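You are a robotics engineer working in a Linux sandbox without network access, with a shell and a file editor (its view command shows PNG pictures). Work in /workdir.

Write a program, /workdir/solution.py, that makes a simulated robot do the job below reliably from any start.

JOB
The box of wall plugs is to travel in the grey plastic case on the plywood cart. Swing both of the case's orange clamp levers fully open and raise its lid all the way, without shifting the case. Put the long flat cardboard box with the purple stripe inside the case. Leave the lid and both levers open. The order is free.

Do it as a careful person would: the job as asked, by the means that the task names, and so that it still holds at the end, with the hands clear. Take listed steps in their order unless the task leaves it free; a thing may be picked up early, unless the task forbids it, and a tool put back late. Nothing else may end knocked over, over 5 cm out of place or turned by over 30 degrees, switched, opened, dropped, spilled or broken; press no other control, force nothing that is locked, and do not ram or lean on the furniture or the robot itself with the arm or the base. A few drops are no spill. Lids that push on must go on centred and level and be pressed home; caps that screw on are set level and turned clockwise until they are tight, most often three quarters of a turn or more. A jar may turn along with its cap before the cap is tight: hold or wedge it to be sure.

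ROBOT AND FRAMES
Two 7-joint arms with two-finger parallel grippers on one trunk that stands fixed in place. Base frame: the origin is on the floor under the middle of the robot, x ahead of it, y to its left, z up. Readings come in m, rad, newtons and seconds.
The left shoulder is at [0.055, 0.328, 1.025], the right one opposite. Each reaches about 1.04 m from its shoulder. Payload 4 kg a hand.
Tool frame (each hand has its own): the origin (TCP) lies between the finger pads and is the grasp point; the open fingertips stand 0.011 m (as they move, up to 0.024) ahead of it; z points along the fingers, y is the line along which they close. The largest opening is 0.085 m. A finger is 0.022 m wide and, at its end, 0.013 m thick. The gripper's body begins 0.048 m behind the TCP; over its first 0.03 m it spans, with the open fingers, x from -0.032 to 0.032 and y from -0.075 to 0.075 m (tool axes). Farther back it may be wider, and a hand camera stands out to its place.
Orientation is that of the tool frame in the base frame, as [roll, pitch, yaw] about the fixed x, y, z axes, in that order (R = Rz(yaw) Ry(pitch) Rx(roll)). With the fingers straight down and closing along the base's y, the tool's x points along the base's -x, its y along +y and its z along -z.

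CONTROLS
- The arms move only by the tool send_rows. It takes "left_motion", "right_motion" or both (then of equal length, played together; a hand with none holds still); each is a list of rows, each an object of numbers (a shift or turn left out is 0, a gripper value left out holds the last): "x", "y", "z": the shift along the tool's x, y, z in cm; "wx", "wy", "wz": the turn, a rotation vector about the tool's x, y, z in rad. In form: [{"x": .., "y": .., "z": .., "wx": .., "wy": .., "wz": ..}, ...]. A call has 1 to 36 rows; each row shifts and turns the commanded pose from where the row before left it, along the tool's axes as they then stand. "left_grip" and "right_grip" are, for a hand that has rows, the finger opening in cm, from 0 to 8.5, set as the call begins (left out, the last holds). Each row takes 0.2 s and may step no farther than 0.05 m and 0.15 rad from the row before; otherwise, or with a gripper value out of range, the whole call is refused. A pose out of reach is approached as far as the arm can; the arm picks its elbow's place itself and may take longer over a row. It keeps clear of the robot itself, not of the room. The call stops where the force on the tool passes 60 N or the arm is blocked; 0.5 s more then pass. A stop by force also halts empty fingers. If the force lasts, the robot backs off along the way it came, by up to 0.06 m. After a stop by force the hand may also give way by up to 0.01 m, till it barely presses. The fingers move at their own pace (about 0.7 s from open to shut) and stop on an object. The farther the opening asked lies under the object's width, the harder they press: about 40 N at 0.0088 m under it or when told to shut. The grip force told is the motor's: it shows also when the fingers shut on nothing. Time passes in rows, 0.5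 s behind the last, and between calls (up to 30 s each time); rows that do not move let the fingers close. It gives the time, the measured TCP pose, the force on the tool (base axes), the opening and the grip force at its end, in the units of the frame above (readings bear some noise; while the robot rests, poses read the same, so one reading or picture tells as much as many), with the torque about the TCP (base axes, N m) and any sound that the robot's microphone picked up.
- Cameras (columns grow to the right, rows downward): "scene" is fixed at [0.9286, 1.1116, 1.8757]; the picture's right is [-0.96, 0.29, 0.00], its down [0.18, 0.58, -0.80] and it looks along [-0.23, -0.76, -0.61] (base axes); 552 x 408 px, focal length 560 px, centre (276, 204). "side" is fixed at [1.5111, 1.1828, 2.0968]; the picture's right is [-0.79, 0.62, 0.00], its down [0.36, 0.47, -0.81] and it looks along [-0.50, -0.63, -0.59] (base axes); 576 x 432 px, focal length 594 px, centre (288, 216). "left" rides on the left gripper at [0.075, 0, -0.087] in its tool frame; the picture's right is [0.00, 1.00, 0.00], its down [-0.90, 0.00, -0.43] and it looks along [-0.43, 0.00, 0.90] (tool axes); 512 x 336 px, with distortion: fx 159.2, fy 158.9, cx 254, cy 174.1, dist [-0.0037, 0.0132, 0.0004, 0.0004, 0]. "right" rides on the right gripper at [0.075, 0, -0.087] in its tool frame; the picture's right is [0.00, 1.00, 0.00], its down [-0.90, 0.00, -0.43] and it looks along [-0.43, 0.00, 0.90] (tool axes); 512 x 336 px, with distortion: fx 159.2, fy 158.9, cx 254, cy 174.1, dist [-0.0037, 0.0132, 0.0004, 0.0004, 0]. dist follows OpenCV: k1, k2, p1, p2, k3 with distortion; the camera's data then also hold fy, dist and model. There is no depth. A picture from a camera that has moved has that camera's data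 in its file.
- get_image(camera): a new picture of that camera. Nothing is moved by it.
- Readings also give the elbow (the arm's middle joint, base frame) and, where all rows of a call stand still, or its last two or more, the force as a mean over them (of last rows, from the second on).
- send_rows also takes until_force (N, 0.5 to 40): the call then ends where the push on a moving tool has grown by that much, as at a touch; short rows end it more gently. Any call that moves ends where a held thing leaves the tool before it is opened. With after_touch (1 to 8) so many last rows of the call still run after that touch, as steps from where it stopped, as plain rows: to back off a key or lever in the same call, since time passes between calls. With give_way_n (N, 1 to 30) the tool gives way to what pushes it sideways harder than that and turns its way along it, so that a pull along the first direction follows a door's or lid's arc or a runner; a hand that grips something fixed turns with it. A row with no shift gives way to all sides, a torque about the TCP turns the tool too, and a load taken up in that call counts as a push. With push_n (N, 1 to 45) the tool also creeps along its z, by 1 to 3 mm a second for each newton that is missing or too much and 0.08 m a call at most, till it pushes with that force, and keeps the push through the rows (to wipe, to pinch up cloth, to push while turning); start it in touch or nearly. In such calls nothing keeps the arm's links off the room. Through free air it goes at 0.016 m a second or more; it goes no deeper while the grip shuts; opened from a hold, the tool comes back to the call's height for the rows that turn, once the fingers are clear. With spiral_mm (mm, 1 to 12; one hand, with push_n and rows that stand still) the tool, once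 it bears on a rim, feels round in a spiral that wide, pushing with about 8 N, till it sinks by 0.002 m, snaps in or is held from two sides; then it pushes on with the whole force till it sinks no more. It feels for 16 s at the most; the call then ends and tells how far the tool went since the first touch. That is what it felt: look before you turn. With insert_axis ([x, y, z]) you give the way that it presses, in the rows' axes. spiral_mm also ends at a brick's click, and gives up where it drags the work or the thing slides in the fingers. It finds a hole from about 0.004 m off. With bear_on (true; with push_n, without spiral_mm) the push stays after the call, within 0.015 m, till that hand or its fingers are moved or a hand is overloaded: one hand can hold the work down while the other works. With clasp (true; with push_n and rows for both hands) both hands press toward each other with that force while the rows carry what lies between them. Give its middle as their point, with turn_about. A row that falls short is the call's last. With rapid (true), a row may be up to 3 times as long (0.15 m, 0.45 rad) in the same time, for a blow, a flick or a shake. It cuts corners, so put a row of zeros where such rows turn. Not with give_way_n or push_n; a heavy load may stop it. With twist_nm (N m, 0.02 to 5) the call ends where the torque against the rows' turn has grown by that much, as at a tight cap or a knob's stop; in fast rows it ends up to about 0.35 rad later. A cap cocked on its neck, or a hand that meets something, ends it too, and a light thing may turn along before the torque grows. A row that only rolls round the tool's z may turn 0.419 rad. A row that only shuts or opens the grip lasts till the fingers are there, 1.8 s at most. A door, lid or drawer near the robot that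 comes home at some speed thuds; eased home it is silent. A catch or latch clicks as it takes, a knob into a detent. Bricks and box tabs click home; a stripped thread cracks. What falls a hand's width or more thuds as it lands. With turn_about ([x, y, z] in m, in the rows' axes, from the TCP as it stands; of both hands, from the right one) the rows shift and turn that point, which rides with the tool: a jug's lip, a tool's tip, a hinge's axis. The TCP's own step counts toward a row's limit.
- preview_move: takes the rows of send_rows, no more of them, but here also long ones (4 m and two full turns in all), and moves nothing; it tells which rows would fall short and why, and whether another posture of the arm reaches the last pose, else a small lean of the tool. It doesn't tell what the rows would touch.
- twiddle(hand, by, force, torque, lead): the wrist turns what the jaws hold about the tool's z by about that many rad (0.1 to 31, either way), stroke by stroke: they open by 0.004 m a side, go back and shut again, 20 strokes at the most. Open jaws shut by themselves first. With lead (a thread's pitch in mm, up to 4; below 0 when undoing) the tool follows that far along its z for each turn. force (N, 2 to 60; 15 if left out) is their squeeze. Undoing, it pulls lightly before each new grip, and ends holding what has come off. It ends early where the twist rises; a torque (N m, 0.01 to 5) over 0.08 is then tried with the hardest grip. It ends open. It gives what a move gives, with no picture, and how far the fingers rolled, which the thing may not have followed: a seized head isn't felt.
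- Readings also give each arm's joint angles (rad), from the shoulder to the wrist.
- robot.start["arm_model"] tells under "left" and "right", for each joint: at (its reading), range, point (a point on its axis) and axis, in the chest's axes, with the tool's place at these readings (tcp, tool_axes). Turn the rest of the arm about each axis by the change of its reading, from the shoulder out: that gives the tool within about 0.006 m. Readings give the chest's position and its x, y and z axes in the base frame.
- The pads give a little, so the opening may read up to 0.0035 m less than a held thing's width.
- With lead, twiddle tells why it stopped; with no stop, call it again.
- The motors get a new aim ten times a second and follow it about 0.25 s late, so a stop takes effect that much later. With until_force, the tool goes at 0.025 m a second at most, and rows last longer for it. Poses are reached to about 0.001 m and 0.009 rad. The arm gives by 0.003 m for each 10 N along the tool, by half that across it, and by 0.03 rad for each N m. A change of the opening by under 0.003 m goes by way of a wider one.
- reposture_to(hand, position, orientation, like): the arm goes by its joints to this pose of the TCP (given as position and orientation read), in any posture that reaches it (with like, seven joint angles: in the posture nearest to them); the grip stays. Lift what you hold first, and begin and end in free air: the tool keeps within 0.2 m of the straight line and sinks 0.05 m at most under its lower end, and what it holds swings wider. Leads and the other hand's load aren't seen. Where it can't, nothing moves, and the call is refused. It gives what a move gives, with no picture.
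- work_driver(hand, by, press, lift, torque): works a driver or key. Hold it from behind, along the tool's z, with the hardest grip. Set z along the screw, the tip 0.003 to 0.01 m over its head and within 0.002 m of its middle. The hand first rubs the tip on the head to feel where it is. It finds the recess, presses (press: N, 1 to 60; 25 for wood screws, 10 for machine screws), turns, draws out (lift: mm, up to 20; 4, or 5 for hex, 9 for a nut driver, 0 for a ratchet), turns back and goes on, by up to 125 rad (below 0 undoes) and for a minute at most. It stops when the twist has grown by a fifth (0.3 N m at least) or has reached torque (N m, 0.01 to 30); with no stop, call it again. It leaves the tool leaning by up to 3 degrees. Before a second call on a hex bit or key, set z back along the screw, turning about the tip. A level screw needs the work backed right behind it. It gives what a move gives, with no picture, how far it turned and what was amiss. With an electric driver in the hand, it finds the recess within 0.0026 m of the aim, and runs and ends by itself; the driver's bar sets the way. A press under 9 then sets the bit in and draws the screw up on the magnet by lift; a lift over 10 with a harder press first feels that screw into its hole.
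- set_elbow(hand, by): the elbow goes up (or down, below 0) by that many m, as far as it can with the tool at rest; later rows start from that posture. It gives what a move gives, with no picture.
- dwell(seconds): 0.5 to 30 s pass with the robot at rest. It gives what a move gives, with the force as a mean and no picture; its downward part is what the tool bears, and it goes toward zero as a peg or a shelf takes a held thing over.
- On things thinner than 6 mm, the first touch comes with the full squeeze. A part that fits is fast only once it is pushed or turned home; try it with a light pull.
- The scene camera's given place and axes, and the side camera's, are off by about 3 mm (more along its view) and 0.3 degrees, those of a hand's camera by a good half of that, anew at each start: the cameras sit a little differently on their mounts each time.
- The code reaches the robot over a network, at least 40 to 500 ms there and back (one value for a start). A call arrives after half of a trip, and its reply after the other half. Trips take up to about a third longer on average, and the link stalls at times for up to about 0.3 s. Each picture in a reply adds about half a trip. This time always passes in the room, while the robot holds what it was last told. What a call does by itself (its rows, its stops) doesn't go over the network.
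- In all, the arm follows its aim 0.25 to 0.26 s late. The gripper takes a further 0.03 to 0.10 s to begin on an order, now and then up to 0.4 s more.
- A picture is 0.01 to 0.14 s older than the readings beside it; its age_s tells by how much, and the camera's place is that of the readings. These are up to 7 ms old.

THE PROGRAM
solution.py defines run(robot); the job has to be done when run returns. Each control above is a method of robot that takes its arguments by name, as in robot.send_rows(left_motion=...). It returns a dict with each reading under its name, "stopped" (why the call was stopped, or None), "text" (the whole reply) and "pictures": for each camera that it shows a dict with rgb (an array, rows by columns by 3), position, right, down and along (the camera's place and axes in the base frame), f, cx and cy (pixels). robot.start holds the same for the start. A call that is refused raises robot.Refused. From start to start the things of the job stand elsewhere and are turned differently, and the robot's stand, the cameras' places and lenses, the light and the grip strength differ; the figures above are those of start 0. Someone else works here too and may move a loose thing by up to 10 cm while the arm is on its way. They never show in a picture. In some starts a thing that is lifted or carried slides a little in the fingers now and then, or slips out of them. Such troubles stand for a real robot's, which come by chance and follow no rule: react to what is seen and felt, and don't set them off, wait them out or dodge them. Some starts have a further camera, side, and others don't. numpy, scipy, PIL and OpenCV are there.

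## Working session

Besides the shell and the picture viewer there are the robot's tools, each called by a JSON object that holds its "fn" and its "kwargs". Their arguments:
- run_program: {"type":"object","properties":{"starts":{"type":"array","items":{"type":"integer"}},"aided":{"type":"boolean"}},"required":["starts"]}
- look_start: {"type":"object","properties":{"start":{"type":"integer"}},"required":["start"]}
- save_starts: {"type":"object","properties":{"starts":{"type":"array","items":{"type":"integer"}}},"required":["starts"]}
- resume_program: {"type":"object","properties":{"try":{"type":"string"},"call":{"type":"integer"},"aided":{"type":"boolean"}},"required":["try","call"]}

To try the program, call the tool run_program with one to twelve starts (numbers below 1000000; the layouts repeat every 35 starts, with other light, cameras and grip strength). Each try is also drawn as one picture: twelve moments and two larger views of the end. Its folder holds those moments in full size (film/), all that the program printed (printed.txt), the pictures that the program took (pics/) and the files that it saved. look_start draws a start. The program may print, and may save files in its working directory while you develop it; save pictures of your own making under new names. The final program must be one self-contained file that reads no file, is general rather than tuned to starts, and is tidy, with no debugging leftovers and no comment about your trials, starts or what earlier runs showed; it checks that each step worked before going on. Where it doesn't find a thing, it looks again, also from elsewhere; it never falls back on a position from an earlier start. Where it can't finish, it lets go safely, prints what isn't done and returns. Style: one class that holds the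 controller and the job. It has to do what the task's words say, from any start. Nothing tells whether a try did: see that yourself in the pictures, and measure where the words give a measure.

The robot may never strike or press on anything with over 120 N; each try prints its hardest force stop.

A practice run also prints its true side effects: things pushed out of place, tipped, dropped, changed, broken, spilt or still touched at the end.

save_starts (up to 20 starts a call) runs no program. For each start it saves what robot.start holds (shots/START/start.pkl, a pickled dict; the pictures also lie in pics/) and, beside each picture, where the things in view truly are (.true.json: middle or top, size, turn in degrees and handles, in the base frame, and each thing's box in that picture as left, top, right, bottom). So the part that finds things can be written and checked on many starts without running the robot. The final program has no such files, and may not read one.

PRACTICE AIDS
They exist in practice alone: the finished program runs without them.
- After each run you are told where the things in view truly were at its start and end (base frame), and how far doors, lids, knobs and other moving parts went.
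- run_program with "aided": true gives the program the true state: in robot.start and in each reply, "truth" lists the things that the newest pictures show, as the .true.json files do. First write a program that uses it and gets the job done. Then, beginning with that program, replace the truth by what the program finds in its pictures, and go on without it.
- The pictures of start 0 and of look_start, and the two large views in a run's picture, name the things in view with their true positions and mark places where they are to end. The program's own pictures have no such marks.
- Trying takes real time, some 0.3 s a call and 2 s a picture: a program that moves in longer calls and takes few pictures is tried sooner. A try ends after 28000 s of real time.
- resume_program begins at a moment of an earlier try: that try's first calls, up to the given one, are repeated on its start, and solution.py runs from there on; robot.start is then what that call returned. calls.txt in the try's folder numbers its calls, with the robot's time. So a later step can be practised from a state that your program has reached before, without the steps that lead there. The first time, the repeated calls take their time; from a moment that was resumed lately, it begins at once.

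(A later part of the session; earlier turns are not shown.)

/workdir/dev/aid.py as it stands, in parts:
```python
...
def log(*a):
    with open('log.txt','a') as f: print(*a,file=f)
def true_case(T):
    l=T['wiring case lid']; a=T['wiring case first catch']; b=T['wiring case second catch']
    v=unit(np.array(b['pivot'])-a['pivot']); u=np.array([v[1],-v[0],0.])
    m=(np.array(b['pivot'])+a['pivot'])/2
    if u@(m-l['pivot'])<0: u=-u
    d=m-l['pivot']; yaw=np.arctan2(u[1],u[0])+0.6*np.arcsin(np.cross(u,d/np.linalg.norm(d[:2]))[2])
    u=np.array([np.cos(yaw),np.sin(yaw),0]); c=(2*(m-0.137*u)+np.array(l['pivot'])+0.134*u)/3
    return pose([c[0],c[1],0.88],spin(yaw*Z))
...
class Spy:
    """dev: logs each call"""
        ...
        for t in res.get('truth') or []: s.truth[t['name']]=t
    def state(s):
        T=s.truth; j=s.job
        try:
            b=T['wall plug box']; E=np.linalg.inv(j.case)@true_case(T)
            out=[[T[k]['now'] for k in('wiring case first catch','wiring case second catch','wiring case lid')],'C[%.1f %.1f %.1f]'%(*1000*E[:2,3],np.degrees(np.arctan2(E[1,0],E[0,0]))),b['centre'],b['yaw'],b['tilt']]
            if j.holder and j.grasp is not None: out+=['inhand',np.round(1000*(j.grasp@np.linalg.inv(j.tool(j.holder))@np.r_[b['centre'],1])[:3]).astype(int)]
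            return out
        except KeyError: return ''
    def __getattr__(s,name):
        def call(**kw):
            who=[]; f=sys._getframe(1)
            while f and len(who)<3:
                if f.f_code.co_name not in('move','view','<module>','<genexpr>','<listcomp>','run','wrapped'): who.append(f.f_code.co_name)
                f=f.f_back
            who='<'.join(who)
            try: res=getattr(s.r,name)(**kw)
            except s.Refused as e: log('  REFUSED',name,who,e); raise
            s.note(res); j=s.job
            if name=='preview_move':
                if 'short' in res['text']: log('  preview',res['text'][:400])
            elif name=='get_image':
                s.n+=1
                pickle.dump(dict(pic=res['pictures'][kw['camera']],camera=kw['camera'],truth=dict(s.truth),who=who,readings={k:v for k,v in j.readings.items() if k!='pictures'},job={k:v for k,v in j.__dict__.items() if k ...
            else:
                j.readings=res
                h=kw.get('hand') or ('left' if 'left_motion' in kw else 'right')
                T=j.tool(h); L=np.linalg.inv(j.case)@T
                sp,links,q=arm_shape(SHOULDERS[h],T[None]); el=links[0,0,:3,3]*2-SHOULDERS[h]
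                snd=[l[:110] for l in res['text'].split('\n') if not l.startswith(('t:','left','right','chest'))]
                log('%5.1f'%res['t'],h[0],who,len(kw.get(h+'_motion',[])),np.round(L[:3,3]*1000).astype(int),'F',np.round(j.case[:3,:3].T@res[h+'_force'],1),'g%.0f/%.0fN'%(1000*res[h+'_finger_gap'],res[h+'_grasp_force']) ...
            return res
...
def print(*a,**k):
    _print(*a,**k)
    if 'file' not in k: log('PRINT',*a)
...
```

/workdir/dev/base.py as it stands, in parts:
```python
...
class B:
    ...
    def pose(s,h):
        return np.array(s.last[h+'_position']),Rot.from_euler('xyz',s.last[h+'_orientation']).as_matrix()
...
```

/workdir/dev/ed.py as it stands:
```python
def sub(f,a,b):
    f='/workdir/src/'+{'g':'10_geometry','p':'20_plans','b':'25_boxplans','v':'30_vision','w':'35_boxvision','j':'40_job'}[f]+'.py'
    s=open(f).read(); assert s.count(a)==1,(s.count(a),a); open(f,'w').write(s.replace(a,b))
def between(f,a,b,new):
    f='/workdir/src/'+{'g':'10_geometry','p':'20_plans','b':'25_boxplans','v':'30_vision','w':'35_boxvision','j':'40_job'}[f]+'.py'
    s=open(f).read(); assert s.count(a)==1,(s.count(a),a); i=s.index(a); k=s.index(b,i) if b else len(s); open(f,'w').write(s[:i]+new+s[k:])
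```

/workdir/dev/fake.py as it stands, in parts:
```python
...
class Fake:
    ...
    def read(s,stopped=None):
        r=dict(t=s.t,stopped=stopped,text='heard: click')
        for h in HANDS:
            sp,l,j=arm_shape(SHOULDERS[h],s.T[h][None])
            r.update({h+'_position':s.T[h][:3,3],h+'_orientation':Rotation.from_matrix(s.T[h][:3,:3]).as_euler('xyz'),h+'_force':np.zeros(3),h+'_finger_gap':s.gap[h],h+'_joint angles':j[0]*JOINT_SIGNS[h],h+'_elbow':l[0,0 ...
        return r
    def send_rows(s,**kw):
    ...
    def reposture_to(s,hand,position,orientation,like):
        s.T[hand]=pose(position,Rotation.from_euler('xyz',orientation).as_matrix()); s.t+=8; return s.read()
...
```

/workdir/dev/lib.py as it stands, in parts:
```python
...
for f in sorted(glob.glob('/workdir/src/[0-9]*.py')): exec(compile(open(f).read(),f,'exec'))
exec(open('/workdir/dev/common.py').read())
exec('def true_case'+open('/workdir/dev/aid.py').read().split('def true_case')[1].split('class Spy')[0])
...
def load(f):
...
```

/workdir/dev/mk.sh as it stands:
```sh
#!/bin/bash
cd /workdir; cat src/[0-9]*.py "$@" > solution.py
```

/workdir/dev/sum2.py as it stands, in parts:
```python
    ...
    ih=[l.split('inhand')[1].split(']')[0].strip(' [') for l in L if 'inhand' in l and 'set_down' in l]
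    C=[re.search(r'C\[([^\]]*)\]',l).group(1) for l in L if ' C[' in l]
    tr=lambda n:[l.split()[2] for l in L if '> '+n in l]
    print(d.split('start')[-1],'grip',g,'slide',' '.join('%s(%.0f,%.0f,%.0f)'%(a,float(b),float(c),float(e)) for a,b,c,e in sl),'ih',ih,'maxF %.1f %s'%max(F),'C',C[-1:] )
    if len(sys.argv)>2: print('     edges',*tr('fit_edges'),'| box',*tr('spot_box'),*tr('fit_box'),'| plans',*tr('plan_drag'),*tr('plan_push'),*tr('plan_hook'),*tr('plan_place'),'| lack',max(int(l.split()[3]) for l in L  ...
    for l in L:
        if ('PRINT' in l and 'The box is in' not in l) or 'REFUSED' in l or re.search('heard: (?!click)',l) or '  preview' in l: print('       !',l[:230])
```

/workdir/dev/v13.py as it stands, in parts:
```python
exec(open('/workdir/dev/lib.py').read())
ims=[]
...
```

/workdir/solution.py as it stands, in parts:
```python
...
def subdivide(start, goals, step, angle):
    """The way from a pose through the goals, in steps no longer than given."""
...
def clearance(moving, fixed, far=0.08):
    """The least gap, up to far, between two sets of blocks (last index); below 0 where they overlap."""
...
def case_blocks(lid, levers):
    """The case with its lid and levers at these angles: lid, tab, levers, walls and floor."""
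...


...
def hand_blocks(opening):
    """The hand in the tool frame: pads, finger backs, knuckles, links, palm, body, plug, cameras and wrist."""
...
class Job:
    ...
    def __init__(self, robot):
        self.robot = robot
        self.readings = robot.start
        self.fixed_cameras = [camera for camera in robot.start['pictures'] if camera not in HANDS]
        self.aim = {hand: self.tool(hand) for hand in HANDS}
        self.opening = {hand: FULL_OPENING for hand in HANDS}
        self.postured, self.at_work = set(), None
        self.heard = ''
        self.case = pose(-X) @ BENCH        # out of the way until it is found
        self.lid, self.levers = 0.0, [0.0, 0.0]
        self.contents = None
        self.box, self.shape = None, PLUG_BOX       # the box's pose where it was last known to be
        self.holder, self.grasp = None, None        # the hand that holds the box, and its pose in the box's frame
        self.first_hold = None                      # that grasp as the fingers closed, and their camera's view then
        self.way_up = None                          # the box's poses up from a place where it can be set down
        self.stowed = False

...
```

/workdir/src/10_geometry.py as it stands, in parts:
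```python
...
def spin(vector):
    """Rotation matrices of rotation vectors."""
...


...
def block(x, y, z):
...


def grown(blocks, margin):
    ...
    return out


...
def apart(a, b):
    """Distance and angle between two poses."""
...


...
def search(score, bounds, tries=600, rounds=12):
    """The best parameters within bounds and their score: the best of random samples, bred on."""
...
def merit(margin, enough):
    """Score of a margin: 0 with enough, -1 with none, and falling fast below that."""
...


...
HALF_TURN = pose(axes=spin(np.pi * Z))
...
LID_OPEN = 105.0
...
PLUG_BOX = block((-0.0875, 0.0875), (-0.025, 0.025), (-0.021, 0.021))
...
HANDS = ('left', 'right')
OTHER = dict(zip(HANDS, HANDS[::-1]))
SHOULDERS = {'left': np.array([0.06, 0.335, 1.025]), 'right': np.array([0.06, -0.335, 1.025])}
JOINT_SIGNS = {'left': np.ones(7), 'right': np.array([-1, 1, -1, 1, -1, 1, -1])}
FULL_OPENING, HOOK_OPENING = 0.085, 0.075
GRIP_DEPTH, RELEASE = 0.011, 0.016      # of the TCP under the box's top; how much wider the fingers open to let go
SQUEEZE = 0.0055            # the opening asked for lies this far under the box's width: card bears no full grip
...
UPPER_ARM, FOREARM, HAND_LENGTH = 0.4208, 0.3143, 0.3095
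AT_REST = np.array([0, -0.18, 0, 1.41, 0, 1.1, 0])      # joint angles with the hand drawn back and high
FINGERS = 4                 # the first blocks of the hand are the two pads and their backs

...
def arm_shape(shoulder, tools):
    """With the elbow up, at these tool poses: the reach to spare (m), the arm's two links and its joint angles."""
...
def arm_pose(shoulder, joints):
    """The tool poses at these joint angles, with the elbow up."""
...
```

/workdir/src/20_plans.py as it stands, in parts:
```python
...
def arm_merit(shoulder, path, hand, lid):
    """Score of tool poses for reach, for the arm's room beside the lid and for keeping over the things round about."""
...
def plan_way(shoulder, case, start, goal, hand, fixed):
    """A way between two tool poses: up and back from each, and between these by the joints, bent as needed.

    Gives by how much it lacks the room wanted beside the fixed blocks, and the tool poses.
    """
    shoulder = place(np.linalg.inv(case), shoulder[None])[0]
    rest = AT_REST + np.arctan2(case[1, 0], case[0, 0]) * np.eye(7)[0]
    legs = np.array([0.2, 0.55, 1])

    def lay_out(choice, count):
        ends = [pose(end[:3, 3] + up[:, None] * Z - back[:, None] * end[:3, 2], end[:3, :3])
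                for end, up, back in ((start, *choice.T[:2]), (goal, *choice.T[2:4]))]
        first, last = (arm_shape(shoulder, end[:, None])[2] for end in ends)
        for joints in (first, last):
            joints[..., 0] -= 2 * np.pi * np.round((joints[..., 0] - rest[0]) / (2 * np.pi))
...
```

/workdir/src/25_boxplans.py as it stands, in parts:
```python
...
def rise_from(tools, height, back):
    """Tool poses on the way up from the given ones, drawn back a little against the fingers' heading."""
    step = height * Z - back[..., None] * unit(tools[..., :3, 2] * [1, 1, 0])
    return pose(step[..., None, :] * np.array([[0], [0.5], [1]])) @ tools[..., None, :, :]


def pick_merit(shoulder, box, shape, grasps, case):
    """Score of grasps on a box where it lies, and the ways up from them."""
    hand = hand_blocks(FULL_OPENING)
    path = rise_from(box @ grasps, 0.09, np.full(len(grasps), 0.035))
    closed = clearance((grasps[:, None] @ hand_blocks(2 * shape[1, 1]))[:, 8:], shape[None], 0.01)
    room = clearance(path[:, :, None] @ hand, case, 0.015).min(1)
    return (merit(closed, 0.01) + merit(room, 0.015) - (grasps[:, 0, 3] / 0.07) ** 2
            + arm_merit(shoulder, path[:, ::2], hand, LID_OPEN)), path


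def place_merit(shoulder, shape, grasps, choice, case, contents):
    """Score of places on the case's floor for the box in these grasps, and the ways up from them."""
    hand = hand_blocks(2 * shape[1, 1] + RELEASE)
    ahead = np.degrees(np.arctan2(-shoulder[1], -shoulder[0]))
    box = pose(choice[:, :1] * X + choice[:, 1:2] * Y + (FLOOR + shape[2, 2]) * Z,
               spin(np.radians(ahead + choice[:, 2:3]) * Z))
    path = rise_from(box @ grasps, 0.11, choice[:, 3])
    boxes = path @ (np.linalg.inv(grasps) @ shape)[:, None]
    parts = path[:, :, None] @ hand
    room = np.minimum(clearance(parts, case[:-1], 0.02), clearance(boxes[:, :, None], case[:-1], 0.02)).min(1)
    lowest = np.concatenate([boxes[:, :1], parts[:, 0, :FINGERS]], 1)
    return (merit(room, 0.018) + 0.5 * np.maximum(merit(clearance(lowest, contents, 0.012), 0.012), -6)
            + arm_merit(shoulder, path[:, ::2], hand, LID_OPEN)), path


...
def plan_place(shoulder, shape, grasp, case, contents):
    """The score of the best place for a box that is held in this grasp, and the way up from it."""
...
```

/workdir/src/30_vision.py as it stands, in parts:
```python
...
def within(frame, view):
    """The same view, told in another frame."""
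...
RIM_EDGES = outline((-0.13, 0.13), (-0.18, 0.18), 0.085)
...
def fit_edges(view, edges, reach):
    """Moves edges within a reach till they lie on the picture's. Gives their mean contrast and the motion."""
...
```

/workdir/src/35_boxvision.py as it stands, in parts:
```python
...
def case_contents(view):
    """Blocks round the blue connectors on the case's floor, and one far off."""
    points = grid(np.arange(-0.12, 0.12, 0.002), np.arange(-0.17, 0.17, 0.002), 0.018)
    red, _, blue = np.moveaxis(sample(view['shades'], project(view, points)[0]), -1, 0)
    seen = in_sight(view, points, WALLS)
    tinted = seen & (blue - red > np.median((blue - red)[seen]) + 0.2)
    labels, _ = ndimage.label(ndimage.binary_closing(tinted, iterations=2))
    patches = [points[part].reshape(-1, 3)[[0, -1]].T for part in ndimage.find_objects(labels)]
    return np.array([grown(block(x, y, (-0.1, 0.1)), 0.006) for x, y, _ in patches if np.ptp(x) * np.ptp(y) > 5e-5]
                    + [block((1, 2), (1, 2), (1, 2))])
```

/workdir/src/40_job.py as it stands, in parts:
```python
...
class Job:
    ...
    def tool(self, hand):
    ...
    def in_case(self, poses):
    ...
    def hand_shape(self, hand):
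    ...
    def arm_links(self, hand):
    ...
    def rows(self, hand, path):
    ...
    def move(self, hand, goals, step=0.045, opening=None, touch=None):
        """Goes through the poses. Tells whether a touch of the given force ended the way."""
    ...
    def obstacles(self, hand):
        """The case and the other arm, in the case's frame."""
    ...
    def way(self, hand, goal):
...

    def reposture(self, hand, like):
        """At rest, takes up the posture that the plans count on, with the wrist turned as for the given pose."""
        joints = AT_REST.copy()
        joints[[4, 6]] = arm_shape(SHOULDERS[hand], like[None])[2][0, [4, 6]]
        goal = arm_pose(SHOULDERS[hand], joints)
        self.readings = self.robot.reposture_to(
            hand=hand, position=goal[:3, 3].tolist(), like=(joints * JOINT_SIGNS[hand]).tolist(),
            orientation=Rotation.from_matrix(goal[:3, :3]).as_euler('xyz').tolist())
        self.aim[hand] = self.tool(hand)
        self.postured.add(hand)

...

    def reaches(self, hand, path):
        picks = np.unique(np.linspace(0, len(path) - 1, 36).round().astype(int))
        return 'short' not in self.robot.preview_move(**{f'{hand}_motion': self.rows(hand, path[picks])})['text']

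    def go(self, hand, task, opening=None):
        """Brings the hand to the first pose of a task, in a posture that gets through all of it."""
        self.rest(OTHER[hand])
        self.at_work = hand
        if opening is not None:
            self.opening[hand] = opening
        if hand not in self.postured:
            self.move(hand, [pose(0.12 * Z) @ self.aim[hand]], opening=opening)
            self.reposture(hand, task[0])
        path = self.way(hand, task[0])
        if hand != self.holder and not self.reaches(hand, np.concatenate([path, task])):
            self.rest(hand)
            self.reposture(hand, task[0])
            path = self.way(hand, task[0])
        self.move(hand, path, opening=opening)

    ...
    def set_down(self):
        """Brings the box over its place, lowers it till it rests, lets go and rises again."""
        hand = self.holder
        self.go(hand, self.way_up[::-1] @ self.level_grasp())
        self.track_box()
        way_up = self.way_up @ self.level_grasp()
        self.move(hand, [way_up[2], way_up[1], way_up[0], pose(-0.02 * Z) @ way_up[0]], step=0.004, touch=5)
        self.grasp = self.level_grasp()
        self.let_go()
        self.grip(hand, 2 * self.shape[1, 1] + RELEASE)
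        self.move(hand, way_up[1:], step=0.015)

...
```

{"fn": "resume_program", "kwargs": {"try": "024_start65", "call": 68}}

```text
start 65: the program ran to its end; ended at 215 s after 0 calls; force stops 0; side effects: plug box is still touched; picture: runs/027_start65/film.png
truly, at the start (base frame, m): wiring case first catch middle [0.872, -0.128, 0.959], turned to 0.0 degrees (shut 0.0, open 80.0); wiring case second catch middle [0.715, 0.02, 0.959], turned to 0.0 degrees (shut 0.0, open 80.0); wiring case lid middle [0.699, -0.154, 0.978], turned to -0.0 degrees (shut 0.0, open 105.0); wall plug box middle [0.896, 0.372, 1.026], turned 175.0 degrees; cover cap bag middle [0.559, 0.345, 0.974]; hinge pack middle [0.546, 0.338, 0.921], turned -139.0 degrees; fittings carton middle [0.59, 0.286, 0.929], turned -139.0 degrees; lid middle [0.694, 0.281, 1.08], turned -135.0 degrees; shelf pin bag middle [0.578, 0.189, 0.901]; hand wipe tub middle [0.694, 0.281, 0.982], turned -135.0 degrees; spirit level middle [0.612, 0.619, 0.914], turned -132.0 degrees; wiring case middle [0.699, -0.154, 0.922], turned 137.0 degrees; wall plug middle [0.707, 0.509, 0.885], turned -85.0 degrees
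truly, at the end (base frame, m): wiring case first catch middle [0.888, -0.111, 0.939], turned to 80.0 degrees (shut 0.0, open 80.0); wiring case second catch middle [0.731, 0.037, 0.939], turned to 80.0 degrees (shut 0.0, open 80.0); wiring case lid middle [0.583, -0.276, 1.106], turned to 105.0 degrees (shut 0.0, open 105.0); wall plug box middle [0.703, -0.235, 1.043], turned 140.0 degrees; wiring case top [0.699, -0.154, 0.885], turned 137.0 degrees; wiring case middle [0.699, -0.154, 0.922], turned 137.0 degrees; wire connector middle [0.683, -0.159, 0.892], turned 129.0 degrees; wire connector middle [0.739, -0.138, 0.892], turned -116.0 degrees; wire connector middle [0.682, -0.123, 0.892], turned -91.0 degrees; wire connector middle [0.646, -0.127, 0.892], turned -10.0 degrees; wire connector middle [0.721, -0.101, 0.892], turned -175.0 degrees; wire connector middle [0.668, -0.09, 0.892], turned -57.0 degrees; wire connector middle [0.754, -0.084, 0.892], turned 97.0 degrees; wire connector middle [0.611, -0.102, 0.892], turned 131.0 degrees; wire connector middle [0.687, -0.054, 0.892], turned 34.0 degrees; wire connector middle [0.725, -0.054, 0.892], turned 131.0 degrees
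truly, parts that move: wiring case first catch turns from 0 (shut) to 80 (open) degrees: 0 at the start, 0 to 80 on the way, 80 at the end; wiring case second catch turns from 0 (shut) to 80 (open) degrees: 0 at the start, 0 to 80 on the way, 80 at the end; wiring case lid turns from 0 (shut) to 105 (open) degrees: -0 at the start, -0 to 105 on the way, 105 at the end
t: 214.8
left_position: [0.7014, -0.2334, 1.0569]
left_orientation: [3.1, -0.789, -0.648]
left_force: [0.2, 0.0, -0.3]
left_torque: [-0.02, 0.01, 0.0]
left_finger_gap: 0.0503
left_grasp_force: 11.7
left_joint angles: [1.002, 0.939, 0.85, 0.803, -0.913, 0.845, 0.332]
left_elbow: [0.2487, 0.0457, 1.2701]
right_position: [0.5071, -0.3362, 1.3314]
right_orientation: [3.133, -0.81, 0.007]
right_force: [0.2, -0.4, 0.6]
right_torque: [-0.01, 0.02, -0.02]
right_finger_gap: 0.0
right_grasp_force: 12.9
right_joint angles: [-0.393, -0.176, -0.262, 1.396, -0.14, 1.11, 0.127]
right_elbow: [-0.0113, -0.3073, 1.441]
left joints allow a turn about the tool's z of: [3.316, -3.491]
chest position: [-0.0002, 0.0, 1.0249]
chest axes: [[1.0, 0.0, 0.0], [0.0, 1.0, 0.0], [0.0, 0.0, 1.0]]
left spare [0.04665718] model q [ 0.73  0.88  0.    0.76  0.03  0.72 -0.08] elbow [0.301 0.119 1.294]
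right spare [0.16552009] model q [-0.   -0.17  0.    1.4   0.    1.1   0.  ] elbow [-0.013 -0.335  1.439]
```

```bash
cd /workdir && python - <<'E'
import glob,re
for d in sorted(glob.glob('runs/02[23]_start*')):
    out=[]
    for l in open(d+'/log.txt'):
        m=re.search(r' el(\d+) ',l)
        if m and int(m.group(1))>30 and not re.search(r'go<\S+ 3 \[',l): out.append(l.split()[1]+':'+l.split()[2].split('<')[0]+'<'+l.split()[2].split('<')[1]+'='+m.group(1))
    print(d[5:],*out[:8])
E
python - <<'E'
from PIL import Image
a=Image.open('/workdir/start0/pics/000_side.png'); b=Image.open('/workdir/start0/pics/000_scene.png')
import glob
fs=sorted(glob.glob('/workdir/runs/024_start65/film/*'))
print(fs)
im=Image.new('RGB',(a.width+b.width,432)); im.paste(a,(0,0)); im.paste(b,(a.width,0)); im.save('/workdir/view/room.png')
E
```

```text
022_start25 r:go<look=33 r:go<drag_lever=65 r:drag_lever<open_lever=64 r:drag_lever<open_lever=63 r:drag_lever<open_lever=57 r:go<push_lever=51 r:push_lever<open_lever=50 r:push_lever<open_lever=50
022_start36 r:go<drag_lever=39 r:drag_lever<open_lever=41 r:drag_lever<open_lever=40 r:drag_lever<open_lever=40 r:go<push_lever=44 r:push_lever<open_lever=45 r:push_lever<open_lever=46 r:push_lever<open_lever=47
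022_start37 r:go<drag_lever=80 r:drag_lever<open_lever=79 r:drag_lever<open_lever=73 r:drag_lever<open_lever=70 r:go<push_lever=65 r:push_lever<open_lever=66 r:push_lever<open_lever=60 r:push_lever<open_lever=61
022_start39 r:raise_lid<open_case=44 r:raise_lid<open_case=46 r:raise_lid<open_case=45 r:go<look=37 r:rest<go=40
022_start41 r:go<look=48 r:go<drag_lever=34 r:drag_lever<open_lever=34 r:drag_lever<open_lever=40 r:drag_lever<open_lever=39 r:go<look=43 r:go<raise_lid=75 r:raise_lid<open_case=71
022_start42 r:raise_lid<open_case=42 r:raise_lid<open_case=42 r:raise_lid<open_case=43 r:go<look=46 r:rest<go=102
022_start43 r:go<look=51 r:go<drag_lever=97 r:drag_lever<open_lever=102 r:drag_lever<open_lever=91 r:drag_lever<open_lever=86 r:go<push_lever=87 r:push_lever<open_lever=93 r:push_lever<open_lever=86
022_start44 l:go<look=44 l:go<pick_up=40 l:take<pick_up=42 l:grip<close_on_box=41 l:pick_up<stow_box=39 l:go<stow_box=34 l:set_down<stow_box=32 l:grip<set_down=31
022_start45 r:push_lever<open_lever=33 r:go<raise_lid=52 r:raise_lid<open_case=48 r:raise_lid<open_case=57
022_start46 r:go<look=40 r:go<look=32 r:go<raise_lid=55 r:raise_lid<open_case=62 r:raise_lid<open_case=67 r:push_lever<open_lever=43 r:push_lever<open_lever=35
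022_start47 r:go<look=33 r:go<drag_lever=69 r:drag_lever<open_lever=70 r:drag_lever<open_lever=70 r:drag_lever<open_lever=63 r:go<push_lever=62 r:push_lever<open_lever=64 r:push_lever<open_lever=64
022_start48 r:go<drag_lever=79 r:drag_lever<open_lever=82 r:drag_lever<open_lever=79 r:drag_lever<open_lever=73 r:go<push_lever=62 r:push_lever<open_lever=64 r:push_lever<open_lever=66 r:push_lever<open_lever=61
023_start49 r:go<look=37 r:go<drag_lever=32 r:drag_lever<open_lever=31 r:drag_lever<open_lever=34 r:drag_lever<open_lever=33 r:drag_lever<open_lever=32 r:drag_lever<open_lever=41 r:drag_lever<open_lever=38
023_start50
023_start51 r:go<drag_lever=36 r:drag_lever<open_lever=36
023_start52 r:go<drag_lever=54 r:drag_lever<open_lever=56 r:drag_lever<open_lever=55 r:drag_lever<open_lever=52 r:go<push_lever=50 r:push_lever<open_lever=54 r:push_lever<open_lever=51 r:push_lever<open_lever=51
023_start53 r:go<look=31 r:push_lever<open_lever=31 r:push_lever<open_lever=32 r:raise_lid<open_case=31 r:raise_lid<open_case=32
023_start54 r:go<look=31 r:go<drag_lever=54 r:drag_lever<open_lever=57 r:drag_lever<open_lever=56 r:drag_lever<open_lever=56 r:go<push_lever=61 r:push_lever<open_lever=61 r:push_lever<open_lever=60
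023_start55 r:go<look=43 r:go<look=41 r:go<drag_lever=54 r:drag_lever<open_lever=59 r:drag_lever<open_lever=71 r:drag_lever<open_lever=68 r:go<push_lever=54 r:push_lever<open_lever=56
023_start56 r:raise_lid<open_case=47 r:raise_lid<open_case=47 r:raise_lid<open_case=48 r:go<look=47 r:go<look=32 r:rest<go=73
023_start59 r:go<push_lever=34 r:push_lever<open_lever=35 r:push_lever<open_lever=39 r:push_lever<open_lever=38 r:go<drag_lever=44 r:drag_lever<open_lever=45 r:drag_lever<open_lever=58 r:drag_lever<open_lever=53
023_start61 r:go<drag_lever=38 r:drag_lever<open_lever=46 r:drag_lever<open_lever=41 r:drag_lever<open_lever=42 r:go<push_lever=34 r:push_lever<open_lever=38 r:push_lever<open_lever=36 r:push_lever<open_lever=37
023_start62 r:go<look=31 r:go<drag_lever=46 r:drag_lever<open_lever=48 r:drag_lever<open_lever=42 r:drag_lever<open_lever=44 r:go<push_lever=48 r:push_lever<open_lever=48 r:push_lever<open_lever=40
023_start64 r:go<look=36 r:go<drag_lever=42 r:drag_lever<open_lever=45 r:drag_lever<open_lever=47 r:drag_lever<open_lever=45 r:go<push_lever=50 r:push_lever<open_lever=57 r:push_lever<open_lever=56
['/workdir/runs/024_start65/film/00_0s.png', '/workdir/runs/024_start65/film/01_18s.png', '/workdir/runs/024_start65/film/02_38s.png', '/workdir/runs/024_start65/film/03_53s.png', '/workdir/runs/024_start65/film/04_75s.png', '/workdir/runs/024_start65/film/05_91s.png', '/workdir/runs/024_start65/film/06_114s.png', '/workdir/runs/024_start65/film/07_145s.png', '/workdir/runs/024_start65/film/08_168s.png', '/workdir/runs/024_start65/film/09_181s.png', '/workdir/runs/024_start65/film/10_218s.png', '/workdir/runs/024_start65/film/11_254s.png']
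```

View /workdir/view/room.png

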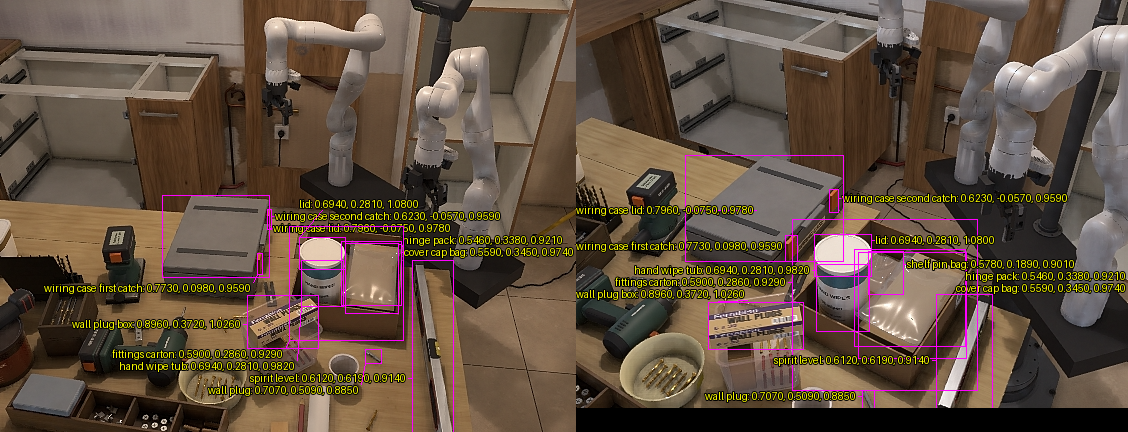

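```bash
cd /workdir && cat dev/ed.py && cp -r src src_old3 && python - <<'E'
import sys; sys.path.insert(0,'dev')
from ed import *
sub('g',"""AT_REST = np.array([0, -0.18, 0, 1.41, 0, 1.1, 0])      # joint angles with the hand drawn back and high
""","""DRAWN_BACK = np.array([0, -0.18, 0, 1.41, 0, 1.1, 0])       # joint angles with the hand high and near the robot
AT_REST = {hand: DRAWN_BACK - 0.7 * np.eye(7)[0] * JOINT_SIGNS[hand] for hand in HANDS}     # and swung outward
""")
sub('p',"rest = AT_REST + np","rest = DRAWN_BACK + np")
between('j',"    def reposture(self, hand, like):","    def reaches(",'''    def reposture(self, hand):
        """Goes to the hand's place of rest by the joints, into the posture that the plans count on."""
        goal = arm_pose(SHOULDERS[hand], AT_REST[hand])
        self.readings = self.robot.reposture_to(
            hand=hand, position=goal[:3, 3].tolist(), like=(AT_REST[hand] * JOINT_SIGNS[hand]).tolist(),
            orientation=Rotation.from_matrix(goal[:3, :3]).as_euler('xyz').tolist())
        self.aim[hand] = self.tool(hand)
        self.postured.add(hand)

    def rest(self, hand):
        goal = arm_pose(SHOULDERS[hand], AT_REST[hand])
        if hand not in self.postured:
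            self.move(hand, [pose(0.12 * Z) @ self.aim[hand]])
            self.reposture(hand)
        elif hand != self.holder and apart(self.aim[hand], goal)[0] > 0.01:
            self.move(hand, self.way(hand, goal))

''')
sub('j',"""        if hand not in self.postured:
            self.move(hand, [pose(0.12 * Z) @ self.aim[hand]], opening=opening)
            self.reposture(hand, task[0])
        path = self.way""","""        path = self.way""")
sub('j',"self.reposture(hand, task[0])","self.reposture(hand)")
E
grep -n "AT_REST" src/*.py dev/*.py | cut -c1-150; sed -n 75,125p src/40_job.py
```

```text
def sub(f,a,b):
    f='/workdir/src/'+{'g':'10_geometry','p':'20_plans','b':'25_boxplans','v':'30_vision','w':'35_boxvision','j':'40_job'}[f]+'.py'
    s=open(f).read(); assert s.count(a)==1,(s.count(a),a); open(f,'w').write(s.replace(a,b))
def between(f,a,b,new):
    f='/workdir/src/'+{'g':'10_geometry','p':'20_plans','b':'25_boxplans','v':'30_vision','w':'35_boxvision','j':'40_job'}[f]+'.py'
    s=open(f).read(); assert s.count(a)==1,(s.count(a),a); i=s.index(a); k=s.index(b,i) if b else len(s); open(f,'w').write(s[:i]+new+s[k:])
src/10_geometry.py:207:AT_REST = {hand: DRAWN_BACK - 0.7 * np.eye(7)[0] * JOINT_SIGNS[hand] for hand in HANDS}     # and swung outward
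src/40_job.py:96:        goal = arm_pose(SHOULDERS[hand], AT_REST[hand])
src/40_job.py:98:            hand=hand, position=goal[:3, 3].tolist(), like=(AT_REST[hand] * JOINT_SIGNS[hand]).tolist(),
src/40_job.py:104:        goal = arm_pose(SHOULDERS[hand], AT_REST[hand])
dev/fallback_024.py:206:AT_REST = np.array([0, -0.18, 0, 1.41, 0, 1.1, 0])      # joint angles with the hand drawn back and high
dev/fallback_024.py:411:    rest = AT_REST + np.arctan2(case[1, 0], case[0, 0]) * np.eye(7)[0]
dev/fallback_024.py:964:        joints = AT_REST.copy()
dev/fallback_024.py:974:        goal = arm_pose(SHOULDERS[hand], AT_REST)
dev/plan6.py:19:    for h in HANDS: j.aim[h]=arm_pose(SHOULDERS[h],AT_REST)
dev/plan6.py:28:            out+=' / '+way(j,i,'left',arm_pose(SHOULDERS['left'],AT_REST)); v,w=j.plan_stowing(); out+=' | %.1f '%v
                return True
        return False

    def grip(self, hand, opening):
        self.move(hand, [self.aim[hand]], opening=opening)

    def obstacles(self, hand):
        """The case and the other arm, in the case's frame."""
        other = OTHER[hand]
        arm = np.concatenate([self.aim[other] @ self.hand_shape(other), self.arm_links(other)])
        return np.concatenate([self.case_shape(), self.in_case(arm)])

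    def way(self, hand, goal):
        start, goal = self.in_case(np.array([self.aim[hand], goal]))
        lack, path = plan_way(SHOULDERS[hand], self.case, start, goal, self.hand_shape(hand), self.obstacles(hand))
        if lack > WAY_ROOM / 2:
            raise RuntimeError(f'there is no clear way for the {hand} hand')
        return self.case @ path

    def reposture(self, hand):
        """Goes to the hand's place of rest by the joints, into the posture that the plans count on."""
        goal = arm_pose(SHOULDERS[hand], AT_REST[hand])
        self.readings = self.robot.reposture_to(
            hand=hand, position=goal[:3, 3].tolist(), like=(AT_REST[hand] * JOINT_SIGNS[hand]).tolist(),
            orientation=Rotation.from_matrix(goal[:3, :3]).as_euler('xyz').tolist())
        self.aim[hand] = self.tool(hand)
        self.postured.add(hand)

    def rest(self, hand):
        goal = arm_pose(SHOULDERS[hand], AT_REST[hand])
        if hand not in self.postured:
            self.move(hand, [pose(0.12 * Z) @ self.aim[hand]])
            self.reposture(hand)
        elif hand != self.holder and apart(self.aim[hand], goal)[0] > 0.01:
            self.move(hand, self.way(hand, goal))

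    def reaches(self, hand, path):
        picks = np.unique(np.linspace(0, len(path) - 1, 36).round().astype(int))
        return 'short' not in self.robot.preview_move(**{f'{hand}_motion': self.rows(hand, path[picks])})['text']

    def go(self, hand, task, opening=None):
        """Brings the hand to the first pose of a task, in a posture that gets through all of it."""
        self.rest(OTHER[hand])
        self.at_work = hand
        if opening is not None:
            self.opening[hand] = opening
        path = self.way(hand, task[0])
        if hand != self.holder and not self.reaches(hand, np.concatenate([path, task])):
            self.rest(hand)
            self.reposture(hand)
            path = self.way(hand, task[0])
```

```bash
cd /workdir && sed -n 82,130p runs/025_start65/log.txt | cut -c1-190
```

```text
    > plan_look -0.5 0.2s
    > plan_look 0.0 0.2s
    > plan_way lack -15 0.9s
153.4 l go<look<look_inside 21 [ 27 207 278] F [-0.5  0.1 -0.1] g75/0N el8 sp113 [80.0, 80.0, 105.0] C[1.0 0.9 0.2] [0.896, 0.372, 1.026] 175.0 0
  pic 11 left look<look_inside<stow_box
    > fit_edges 0.62 [-3.8 -1.1 -6.0|0.0 0.0 0.3] 0.2s
    > case_contents 12 0.2s
  pic 12 scene scout<find_box<stow_box
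    > spot_box 0.91 [896.5 369.8 1020.3|0.0 0.0 174.6] flat 2.6s
    > plan_look 0.5 0.1s
    > plan_look -0.3 0.1s
    > plan_way lack -15 0.5s
164.3 l go<look<find_box 22 [424 295 275] F [ 0.3 -0.1  0.2] g75/0N el35 sp42 [80.0, 80.0, 105.0] C[1.0 0.9 0.2] [0.896, 0.372, 1.026] 175.0 0
  pic 13 left look<find_box<stow_box
    > spot_box 0.97 [895.7 372.1 1026.4|0.0 0.0 174.9] flat 2.1s
    > plan_offer -0.9 (-31,39) 0.3s
    > plan_offer -132.4 (-52,34) 0.2s
    > plan_grasp -3.5 (0,46) 1.3s
    > plan_grasp -3.9 (-52,57) 1.5s
    > plan_way lack -15 0.5s
176.2 l go<pick_up<stow_box 18 [495 246 253] F [ 0.2  0.2 -0.1] g85/0N el22 sp51 [80.0, 80.0, 105.0] C[1.0 0.9 0.2] [0.896, 0.372, 1.026] 175.0 0
  pic 14 left pick_up<stow_box<work
    > fit_box 0.96 [2.4 -0.5 -3.4|0.0 0.0 0.1] 0.5s
182.5 l take<pick_up<stow_box 21 [517 217 158] F [ 0.6 -0.4  0.5] g85/0N el24 sp59 [80.0, 80.0, 105.0] C[1.0 0.9 0.2] [0.896, 0.372, 1.026] 175.0 0
184.7 l grip<close_on_box<take 1 [517 217 158] F [ 0.4 -0.3  0.4] g49/10N el24 sp59 [80.0, 80.0, 105.0] C[1.0 0.9 0.2] [0.896, 0.37, 1.026] 175.0 0
  pic 15 left close_on_box<take<pick_up
188.2 l pick_up<stow_box<work 10 [495 245 247] F [-0.1 -1.1 -0.3] g49/11N el26 sp53 [80.0, 80.0, 105.0] C[1.0 0.9 0.2] [0.861, 0.373, 1.115] 175.0 0 inhand [-2  0  7]
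  pic 16 left track_box<pick_up<stow_box
    > slide_between 0.99 [-0.0 0.0 0.0|0.0 0.0 0.0] 0.9s
    > plan_place -1.5 0.6s
    > plan_way lack -2 0.7s
197.7 l go<set_down<stow_box 28 [-54 -23 156] F [ 0.1 -0.4 -0.8] g49/10N el16 sp78 [80.0, 80.0, 105.0] C[1.0 0.9 0.2] [0.676, -0.208, 1.023] 140.0 0 inhand [-3  0  6]
  pic 17 left track_box<set_down<stow_box
    > slide_between 0.98 [0.0 0.0 -0.1|0.0 0.0 0.0] 0.7s
203.7 l set_down<stow_box<work 19 [-54 -49  89] F [-1.  -0.1  0.3] g49/10N el15 sp73 [80.0, 80.0, 105.0] C[1.0 0.9 0.2] [0.695, -0.226, 0.956] 140.0 0 inhand [-3  0  7]
208.1 l set_down<stow_box<work 18 [-53 -67  38] F [ 0.3 -0.4  1. ] g50/10N el13 sp67 [80.0, 80.0, 105.0] C[1.0 0.9 0.2] [0.709, -0.238, 0.906] 140.0 0 inhand [-3 -1  7] stopped in row 17 (le
209.4 l grip<set_down<stow_box 1 [-52 -67  38] F [0.5 0.3 0. ] g66/0N el12 sp67 [80.0, 80.0, 105.0] C[1.0 0.9 0.2] [0.709, -0.238, 0.906] 140.0 0
212.1 l set_down<stow_box<work 9 [-55 -21 155] F [-0.7 -0.3 -0.4] g66/0N el15 sp76 [80.0, 80.0, 105.0] C[-0.5 1.2 -0.2] [0.707, -0.239, 0.906] 139.0 0
    > plan_look -0.4 0.2s
    > plan_look -0.1 0.1s
    > plan_way lack -6 0.6s
218.8 l go<look<look_inside 22 [-12 174 293] F [ 0.8  0.5 -0.3] g66/0N el15 sp59 [80.0, 80.0, 105.0] C[-0.5 1.2 -0.2] [0.707, -0.239, 0.906] 139.0 0
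  pic 18 left look<look_inside<stow_box
    > fit_edges 0.62 [-4.5 -0.5 -7.0|0.0 0.0 -0.4] 0.2s
    > fit_box 0.97 [-0.5 1.9 11.4|-0.0 -0.0 0.6] 0.5s
    > plan_way lack -15 0.6s
225.3 l rest<attempt<_run_code 18 [220 478 454] F [-0.2 -0.3  0.2] g66/0N el30 sp163 [80.0, 80.0, 105.0] C[-0.5 1.2 -0.2] [0.707, -0.239, 0.906] 139.0 0
PRINT The box is in the case; the lid and both levers are open.
```

```bash
cd /workdir && dev/mk.sh dev/aid.py && cat dev/lib.py && cat > dev/t1.py <<'E'
import sys; sys.path[:0]=['/workdir','/workdir/dev']
from solution import *
import pickle,glob
for run in sorted(glob.glob('runs/'+sys.argv[1])):
  for f in sorted(glob.glob(run+'/p*.pkl')):
    d=pickle.load(open(f,'rb'))
    if not d['who'].startswith('track_box<set_down'): continue
    j=d['job']; C=true_case(d['truth']); g=pose(j['grasp'][:3,3],j['first_hold'][0][:3,:3])
    w=j['way_up']@g if 'way_up' in j and j['way_up'] is not None else None
    path=np.linalg.inv(C)@subdivide(w[0],w[1:],0.01,1)
    hand=hand_blocks(0.066); case=case_blocks(105,[80,80])[:-1]
    G=np.array([[[clearance((p@h)[None],c[None]) for c in case] for h in hand] for p in path])
    i=np.unravel_index(G.argmin(),G.shape)
    L=open(run+'/log.txt').read().split('\n'); import re
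    Cs=[np.array(re.search(r'C\[([^\]]*)\]',l).group(1).split(),float) for l in L if ' C[' in l and 'set_down' in l]
    print(run,'min %.1f mm step %d hand %d case %d'%(1000*G.min(),*i),np.round(path[0,:3,3]*1000),'shift',np.round(Cs[-1]-Cs[0],1))
E
python dev/t1.py '02[35]_*'
```

```text
import os; os.environ['OMP_NUM_THREADS']='1'; os.environ['OPENBLAS_NUM_THREADS']='1'
import glob
for f in sorted(glob.glob('/workdir/src/[0-9]*.py')): exec(compile(open(f).read(),f,'exec'))
exec(open('/workdir/dev/common.py').read())
exec('def true_case'+open('/workdir/dev/aid.py').read().split('def true_case')[1].split('class Spy')[0])
class Stub:
    def __init__(s,d): s.d=d
    def get_image(s,camera): return dict(pictures={camera:s.d['pic']})
def load(f):
    d=pickle.load(open(f,'rb')); j=Job.__new__(Job); j.__dict__.update(d['job']); j.readings=d['readings']; j.robot=Stub(d)
    return d,j,j.view(d['camera'])
def draw(im,v,blk,col,sc):
    P=place(blk,CUBE)
    for a in range(8):
        for b in(1,2,4):
            if not a&b:
                q=(project(v,np.linspace(P[a],P[a|b],8))[0]+.5)*sc-.5; cv2.polylines(im,[np.round(q*8).astype(np.int32)],False,col,1,cv2.LINE_AA,3)
def big(d,sc): return cv2.resize(d['pic']['rgb'][...,::-1],None,fx=sc,fy=sc,interpolation=cv2.INTER_CUBIC)
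runs/023_start49 min 17.2 mm step 0 hand 4 case 6 [ -4. -80.  49.] shift [0. 0. 0.]
runs/023_start50 min 15.9 mm step 0 hand 4 case 6 [ -7. -82.  50.] shift [0. 0. 0.]
runs/023_start51 min 0.5 mm step 1 hand 5 case 0 [-53. -47.  55.] shift [-0.3 -0.3  0.1]
runs/023_start52 min 12.9 mm step 4 hand 4 case 0 [-46. -55.  45.] shift [0. 0. 0.]
runs/023_start53 min 19.0 mm step 0 hand 10 case 6 [-25. -68.  51.] shift [0. 0. 0.]
runs/023_start54 min 16.3 mm step 0 hand 4 case 6 [ -8. -81.  50.] shift [0. 0. 0.]
runs/023_start55 min 20.2 mm step 0 hand 10 case 5 [ -4. -83.  51.] shift [0. 0. 0.]
runs/023_start56 min 11.0 mm step 0 hand 4 case 6 [  6. -86.  49.] shift [0. 0. 0.]
runs/023_start59 min 19.2 mm step 0 hand 4 case 6 [-17. -91.  49.] shift [0. 0. 0.]
runs/023_start61 min 12.4 mm step 0 hand 4 case 4 [-47. -56.  45.] shift [0. 0. 0.]
runs/023_start62 min 0.5 mm step 1 hand 5 case 0 [-54. -31.  55.] shift [-0.4  0.1 -0.2]
runs/023_start64 min 17.0 mm step 0 hand 4 case 6 [ -8. -79.  49.] shift [0. 0. 0.]
runs/025_start65 min -2.2 mm step 1 hand 5 case 0 [-54. -62.  54.] shift [-1.5  0.3 -0.4]
```

```bash
cd /workdir && python - <<'E'
import sys; sys.path.insert(0,'dev')
from ed import *
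sub('g',"GRIP_DEPTH, RELEASE = 0.011, 0.016 ","GRIP_DEPTH, RELEASE = 0.011, 0.01  ")
sub('b',"np.array([[0], [0.5], [1]])","np.array([[0], [0.15], [0.5], [1]])")
sub('b',"""            + arm_merit(shoulder, path[:, ::2], hand, LID_OPEN)), path


def place_merit""","""            + arm_merit(shoulder, path[:, [0, -1]], hand, LID_OPEN)), path


def place_merit""")
sub('b',"""    return (merit(room, 0.018) + 0.5 * np.maximum(merit(clearance(lowest, contents, 0.012), 0.012), -6)
            + arm_merit(shoulder, path[:, ::2], hand, LID_OPEN)), path""","""    crowding = np.clip(1 - clearance(lowest[:, None], contents[:, None], 0.015) / 0.015, 0, 1.3) ** 4
    return merit(room - 0.004, 0.014) - crowding.sum(1) + arm_merit(shoulder, path[:, [0, -1]], hand, LID_OPEN), path""")
sub('w',"grown(block(x, y, (-0.1, 0.1)), 0.006)","grown(block(x, y, (-0.1, 0.1)), 0.003)")
sub('j',"[way_up[2], way_up[1], way_up[0], pose(-0.02 * Z) @ way_up[0]]","[*way_up[::-1], pose(-0.02 * Z) @ way_up[0]]")
sub('j',"""        if opening is not None:
            self.opening[hand] = opening
        path = self.way(hand, task[0])
        if hand != self.holder and not self.reaches(hand, np.concatenate([path, task])):
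            self.rest(hand)
            self.reposture(hand)
            path = self.way(hand, task[0])
        self.move(hand, path, opening=opening)""","""        path = self.way(hand, task[0], opening)
        if hand != self.holder and not self.reaches(hand, np.concatenate([path, task])):
            self.rest(hand)
            self.reposture(hand)
            path = self.way(hand, task[0], opening)
        if opening is not None and opening > self.opening[hand]:
            self.move(hand, path[:len(path) // 3])
            path = path[len(path) // 3:]
        self.move(hand, path, opening=opening)""")
sub('j',"""    def way(self, hand, goal):
        start, goal = self.in_case(np.array([self.aim[hand], goal]))
        lack, path = plan_way(SHOULDERS[hand], self.case, start, goal, self.hand_shape(hand), self.obstacles(hand))""","""    def way(self, hand, goal, opening=None):
        start, goal = self.in_case(np.array([self.aim[hand], goal]))
        shape = self.hand_shape(hand) if opening is None else hand_blocks(opening)
        lack, path = plan_way(SHOULDERS[hand], self.case, start, goal, shape, self.obstacles(hand))""")
E
cat > dev/t2.py <<'E'
exec(open('/workdir/dev/lib.py').read())
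import sys,time
for run in sorted(glob.glob('/workdir/runs/'+sys.argv[1])):
  fs=sorted(glob.glob(run+'/p*.pkl')); ds=[pickle.load(open(f,'rb')) for f in fs]
  f0=[f for f,d in zip(fs,ds) if d['who'].startswith('look<look_inside')][0]
  d,j,v=load(f0); v=within(j.case,v); m,mo=fit_edges(v,RIM_EDGES,0.012); contents=case_contents(within(mo,v))
  conn=np.array([np.linalg.inv(true_case(d['truth']))@pose(t['centre'],spin(np.radians(t['yaw'])*Z))@block((-.011,.011),(-.011,.011),(-.1,.1)) for t in d['pic'].get('truth',[])]) if 0 else None
  d=[d for d in ds if d['who'].startswith('track_box<set_down')][0]; J=d['job']
  g=pose(J['grasp'][:3,3],J['first_hold'][0][:3,:3]); sh=(np.linalg.inv(J['case'])@pose(SHOULDERS[J['holder']]))[:3,3]
  out=[]
  for k in range(3):
    t=time.time(); val,w=plan_place(sh,PLUG_BOX,g,case_blocks(105,[80,80]),contents); t=time.time()-t
    path=subdivide(w[0],w[1:],0.005,1); gg=g if g[0,2]>0 else HALF_TURN@g
    b=(path@np.linalg.inv(gg)@PLUG_BOX)[:,None]; case=case_blocks(105,[80,80])[:-1]
    room=min(clearance(path[:,None]@hand_blocks(0.05+RELEASE),case).min(),clearance(b,case).min())
    out.append('%.1f room %2d conn %2d'%(val,1000*room,1000*clearance(np.concatenate([b[0],path[0]@hand_blocks(0.06)[:4]]),contents)))
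  print(run[-11:],J['holder'],' | '.join(out),'%.1fs'%t)
E
python dev/t2.py '02[235]_*'
```

```text
Traceback (most recent call last):
  File "/workdir/dev/t2.py", line 8, in <module>
    d=[d for d in ds if d['who'].startswith('track_box<set_down')][0]; J=d['job']
      ~~~~~~~~~~~~~~~~~~~~~~~~~~~~~~~~~~~~~~~~~~~~~~~~~~~~~~~~~~~~^^^
IndexError: list index out of range
```

```bash
cd /workdir && python dev/t2.py '02[35]_*'
```

```text
023_start49 left -0.3 room 17 conn  9 | -0.3 room 17 conn 11 | -0.3 room 16 conn 10 0.7s
023_start50 left -0.3 room 13 conn 10 | -0.3 room 10 conn 10 | -0.3 room 11 conn 10 0.9s
023_start51 left -2.2 room  4 conn  1 | -2.2 room  4 conn  1 | -2.3 room  4 conn  1 0.8s
023_start52 right -0.1 room 16 conn  8 | -0.1 room 15 conn  9 | -0.1 room 17 conn  8 0.6s
023_start53 left -1.0 room  7 conn  9 | -1.0 room  9 conn  9 | -1.0 room  9 conn  9 0.6s
023_start54 left -0.3 room 17 conn 10 | -0.3 room 13 conn 10 | -0.3 room 17 conn  9 0.7s
023_start55 left -1.4 room  8 conn 11 | -1.4 room 19 conn 11 | -1.4 room 13 conn 10 0.9s
023_start56 left -0.6 room 13 conn  8 | -0.6 room 14 conn  9 | -0.6 room 14 conn  8 0.9s
023_start59 left -0.2 room 16 conn 10 | -0.2 room  8 conn 10 | -0.2 room 16 conn 10 0.8s
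023_start61 right -0.1 room 15 conn  8 | -0.1 room 15 conn  8 | -0.1 room 15 conn  8 0.9s
023_start62 left -4.9 room 17 conn -12 | -3.6 room  4 conn  1 | -3.7 room  4 conn  0 0.7s
023_start64 left -0.4 room 13 conn 10 | -0.4 room 13 conn  9 | -0.4 room 13 conn  9 0.7s
025_start65 left -1.5 room  4 conn  2 | -1.5 room  4 conn  3 | -1.5 room  4 conn  3 1.0s
```

```bash
cd /workdir && python - <<'E'
import sys; sys.path.insert(0,'dev')
from ed import *
sub('b',"np.array([[0], [0.15], [0.5], [1]])","np.array([[0], [0.15], [0.45], [0.73], [1]])")
s=open('dev/aid.py').read()
s=s.replace("""            try: res=getattr(s.r,name)(**kw)
""","""            extra=[]
            if name=='send_rows':
                h='left' if 'left_motion' in kw else 'right'; j=s.job; T=j.aim[h]; P=[]
                for r in kw[h+'_motion']: T=T@pose([r['x']/100,r['y']/100,r['z']/100],spin([r['wx'],r['wy'],r['wz']])); P.append(T)
                P=np.array(P); o=OTHER[h]
                if len(j.postured)==2: extra=['arms%d'%(1000*clearance(np.concatenate([P[:,None]@j.hand_shape(h),arm_shape(SHOULDERS[h],P)[1]],1),np.concatenate([j.aim[o]@hand_blocks(j.opening[o]),j.arm_links(o)]),0.3).min())]
            try: res=s.inject(name,kw,who) or getattr(s.r,name)(**kw)
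""")
s=s.replace("'sp%.0f'%(1000*sp[0]),*s.state()","'sp%.0f'%(1000*sp[0]),*extra,*(['OTHER_F',res[OTHER[h]+'_force']] if np.linalg.norm(res[OTHER[h]+'_force'])>3 else []),*s.state()")
s=s.replace("    def state(s):","    def inject(s,name,kw,who): return None\n    def state(s):")
open('dev/aid.py','w').write(s)
open('dev/drop.py','w').write('''

def _inject(s,name,kw,who):
    j=s.job
    if not hasattr_(s,'left_m'):
        rng=np.random.default_rng(int(np.asarray(s.start['pictures']['scene']['rgb']).sum())+DROP_SEED)
        s.__dict__['left_m']=float(rng.choice(DROP_AT)); log('DROP after',s.left_m)
    if name!='send_rows' or not j.holder or s.left_m is None or j.holder+'_motion' not in kw: return None
    key=j.holder+'_motion'; rows=kw[key]
    for i,r in enumerate(rows):
        s.left_m-=np.linalg.norm([r['x'],r['y'],r['z']])/100
        if s.left_m<0:
            s.left_m=None
            if i: s.r.send_rows(**{key:rows[:i]})
            res=s.r.send_rows(**{key:rows[i:i+1],j.holder+'_grip':6.0}); log('DROPPED',who,res[j.holder+'_position'])
            res=s.r.send_rows(**{key:[{}],j.holder+'_grip':100*j.opening[j.holder]})
            return dict(res,stopped='the held thing left the tool')
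def hasattr_(s,k): return k in s.__dict__
Spy.inject=_inject
DROP_SEED=0
DROP_AT=[0.03,0.06,0.09,0.09,0.14,0.2,0.27,0.35,0.42,0.5,0.6]
''')
s=open('dev/sum2.py').read()
s=s.replace("'C',C[-1:] )","'C',C[-1:],'arms',min([int(a) for l in L if 'hand_over' not in l and 'rest<go' not in l for a in re.findall(r' arms(-?\\d+)',l)] or [999]),min([int(a) for l in L for a in re.findall(r' arms(-?\\d+)',l)] or [999]))")
s=s.replace("or 'REFUSED' in l","or 'REFUSED' in l or 'OTHER_F' in l or 'DROP' in l")
open('dev/sum2.py','w').write(s)
E
dev/mk.sh dev/aid.py dev/drop.py && python -c "import solution"
```

```text
(no output)
```

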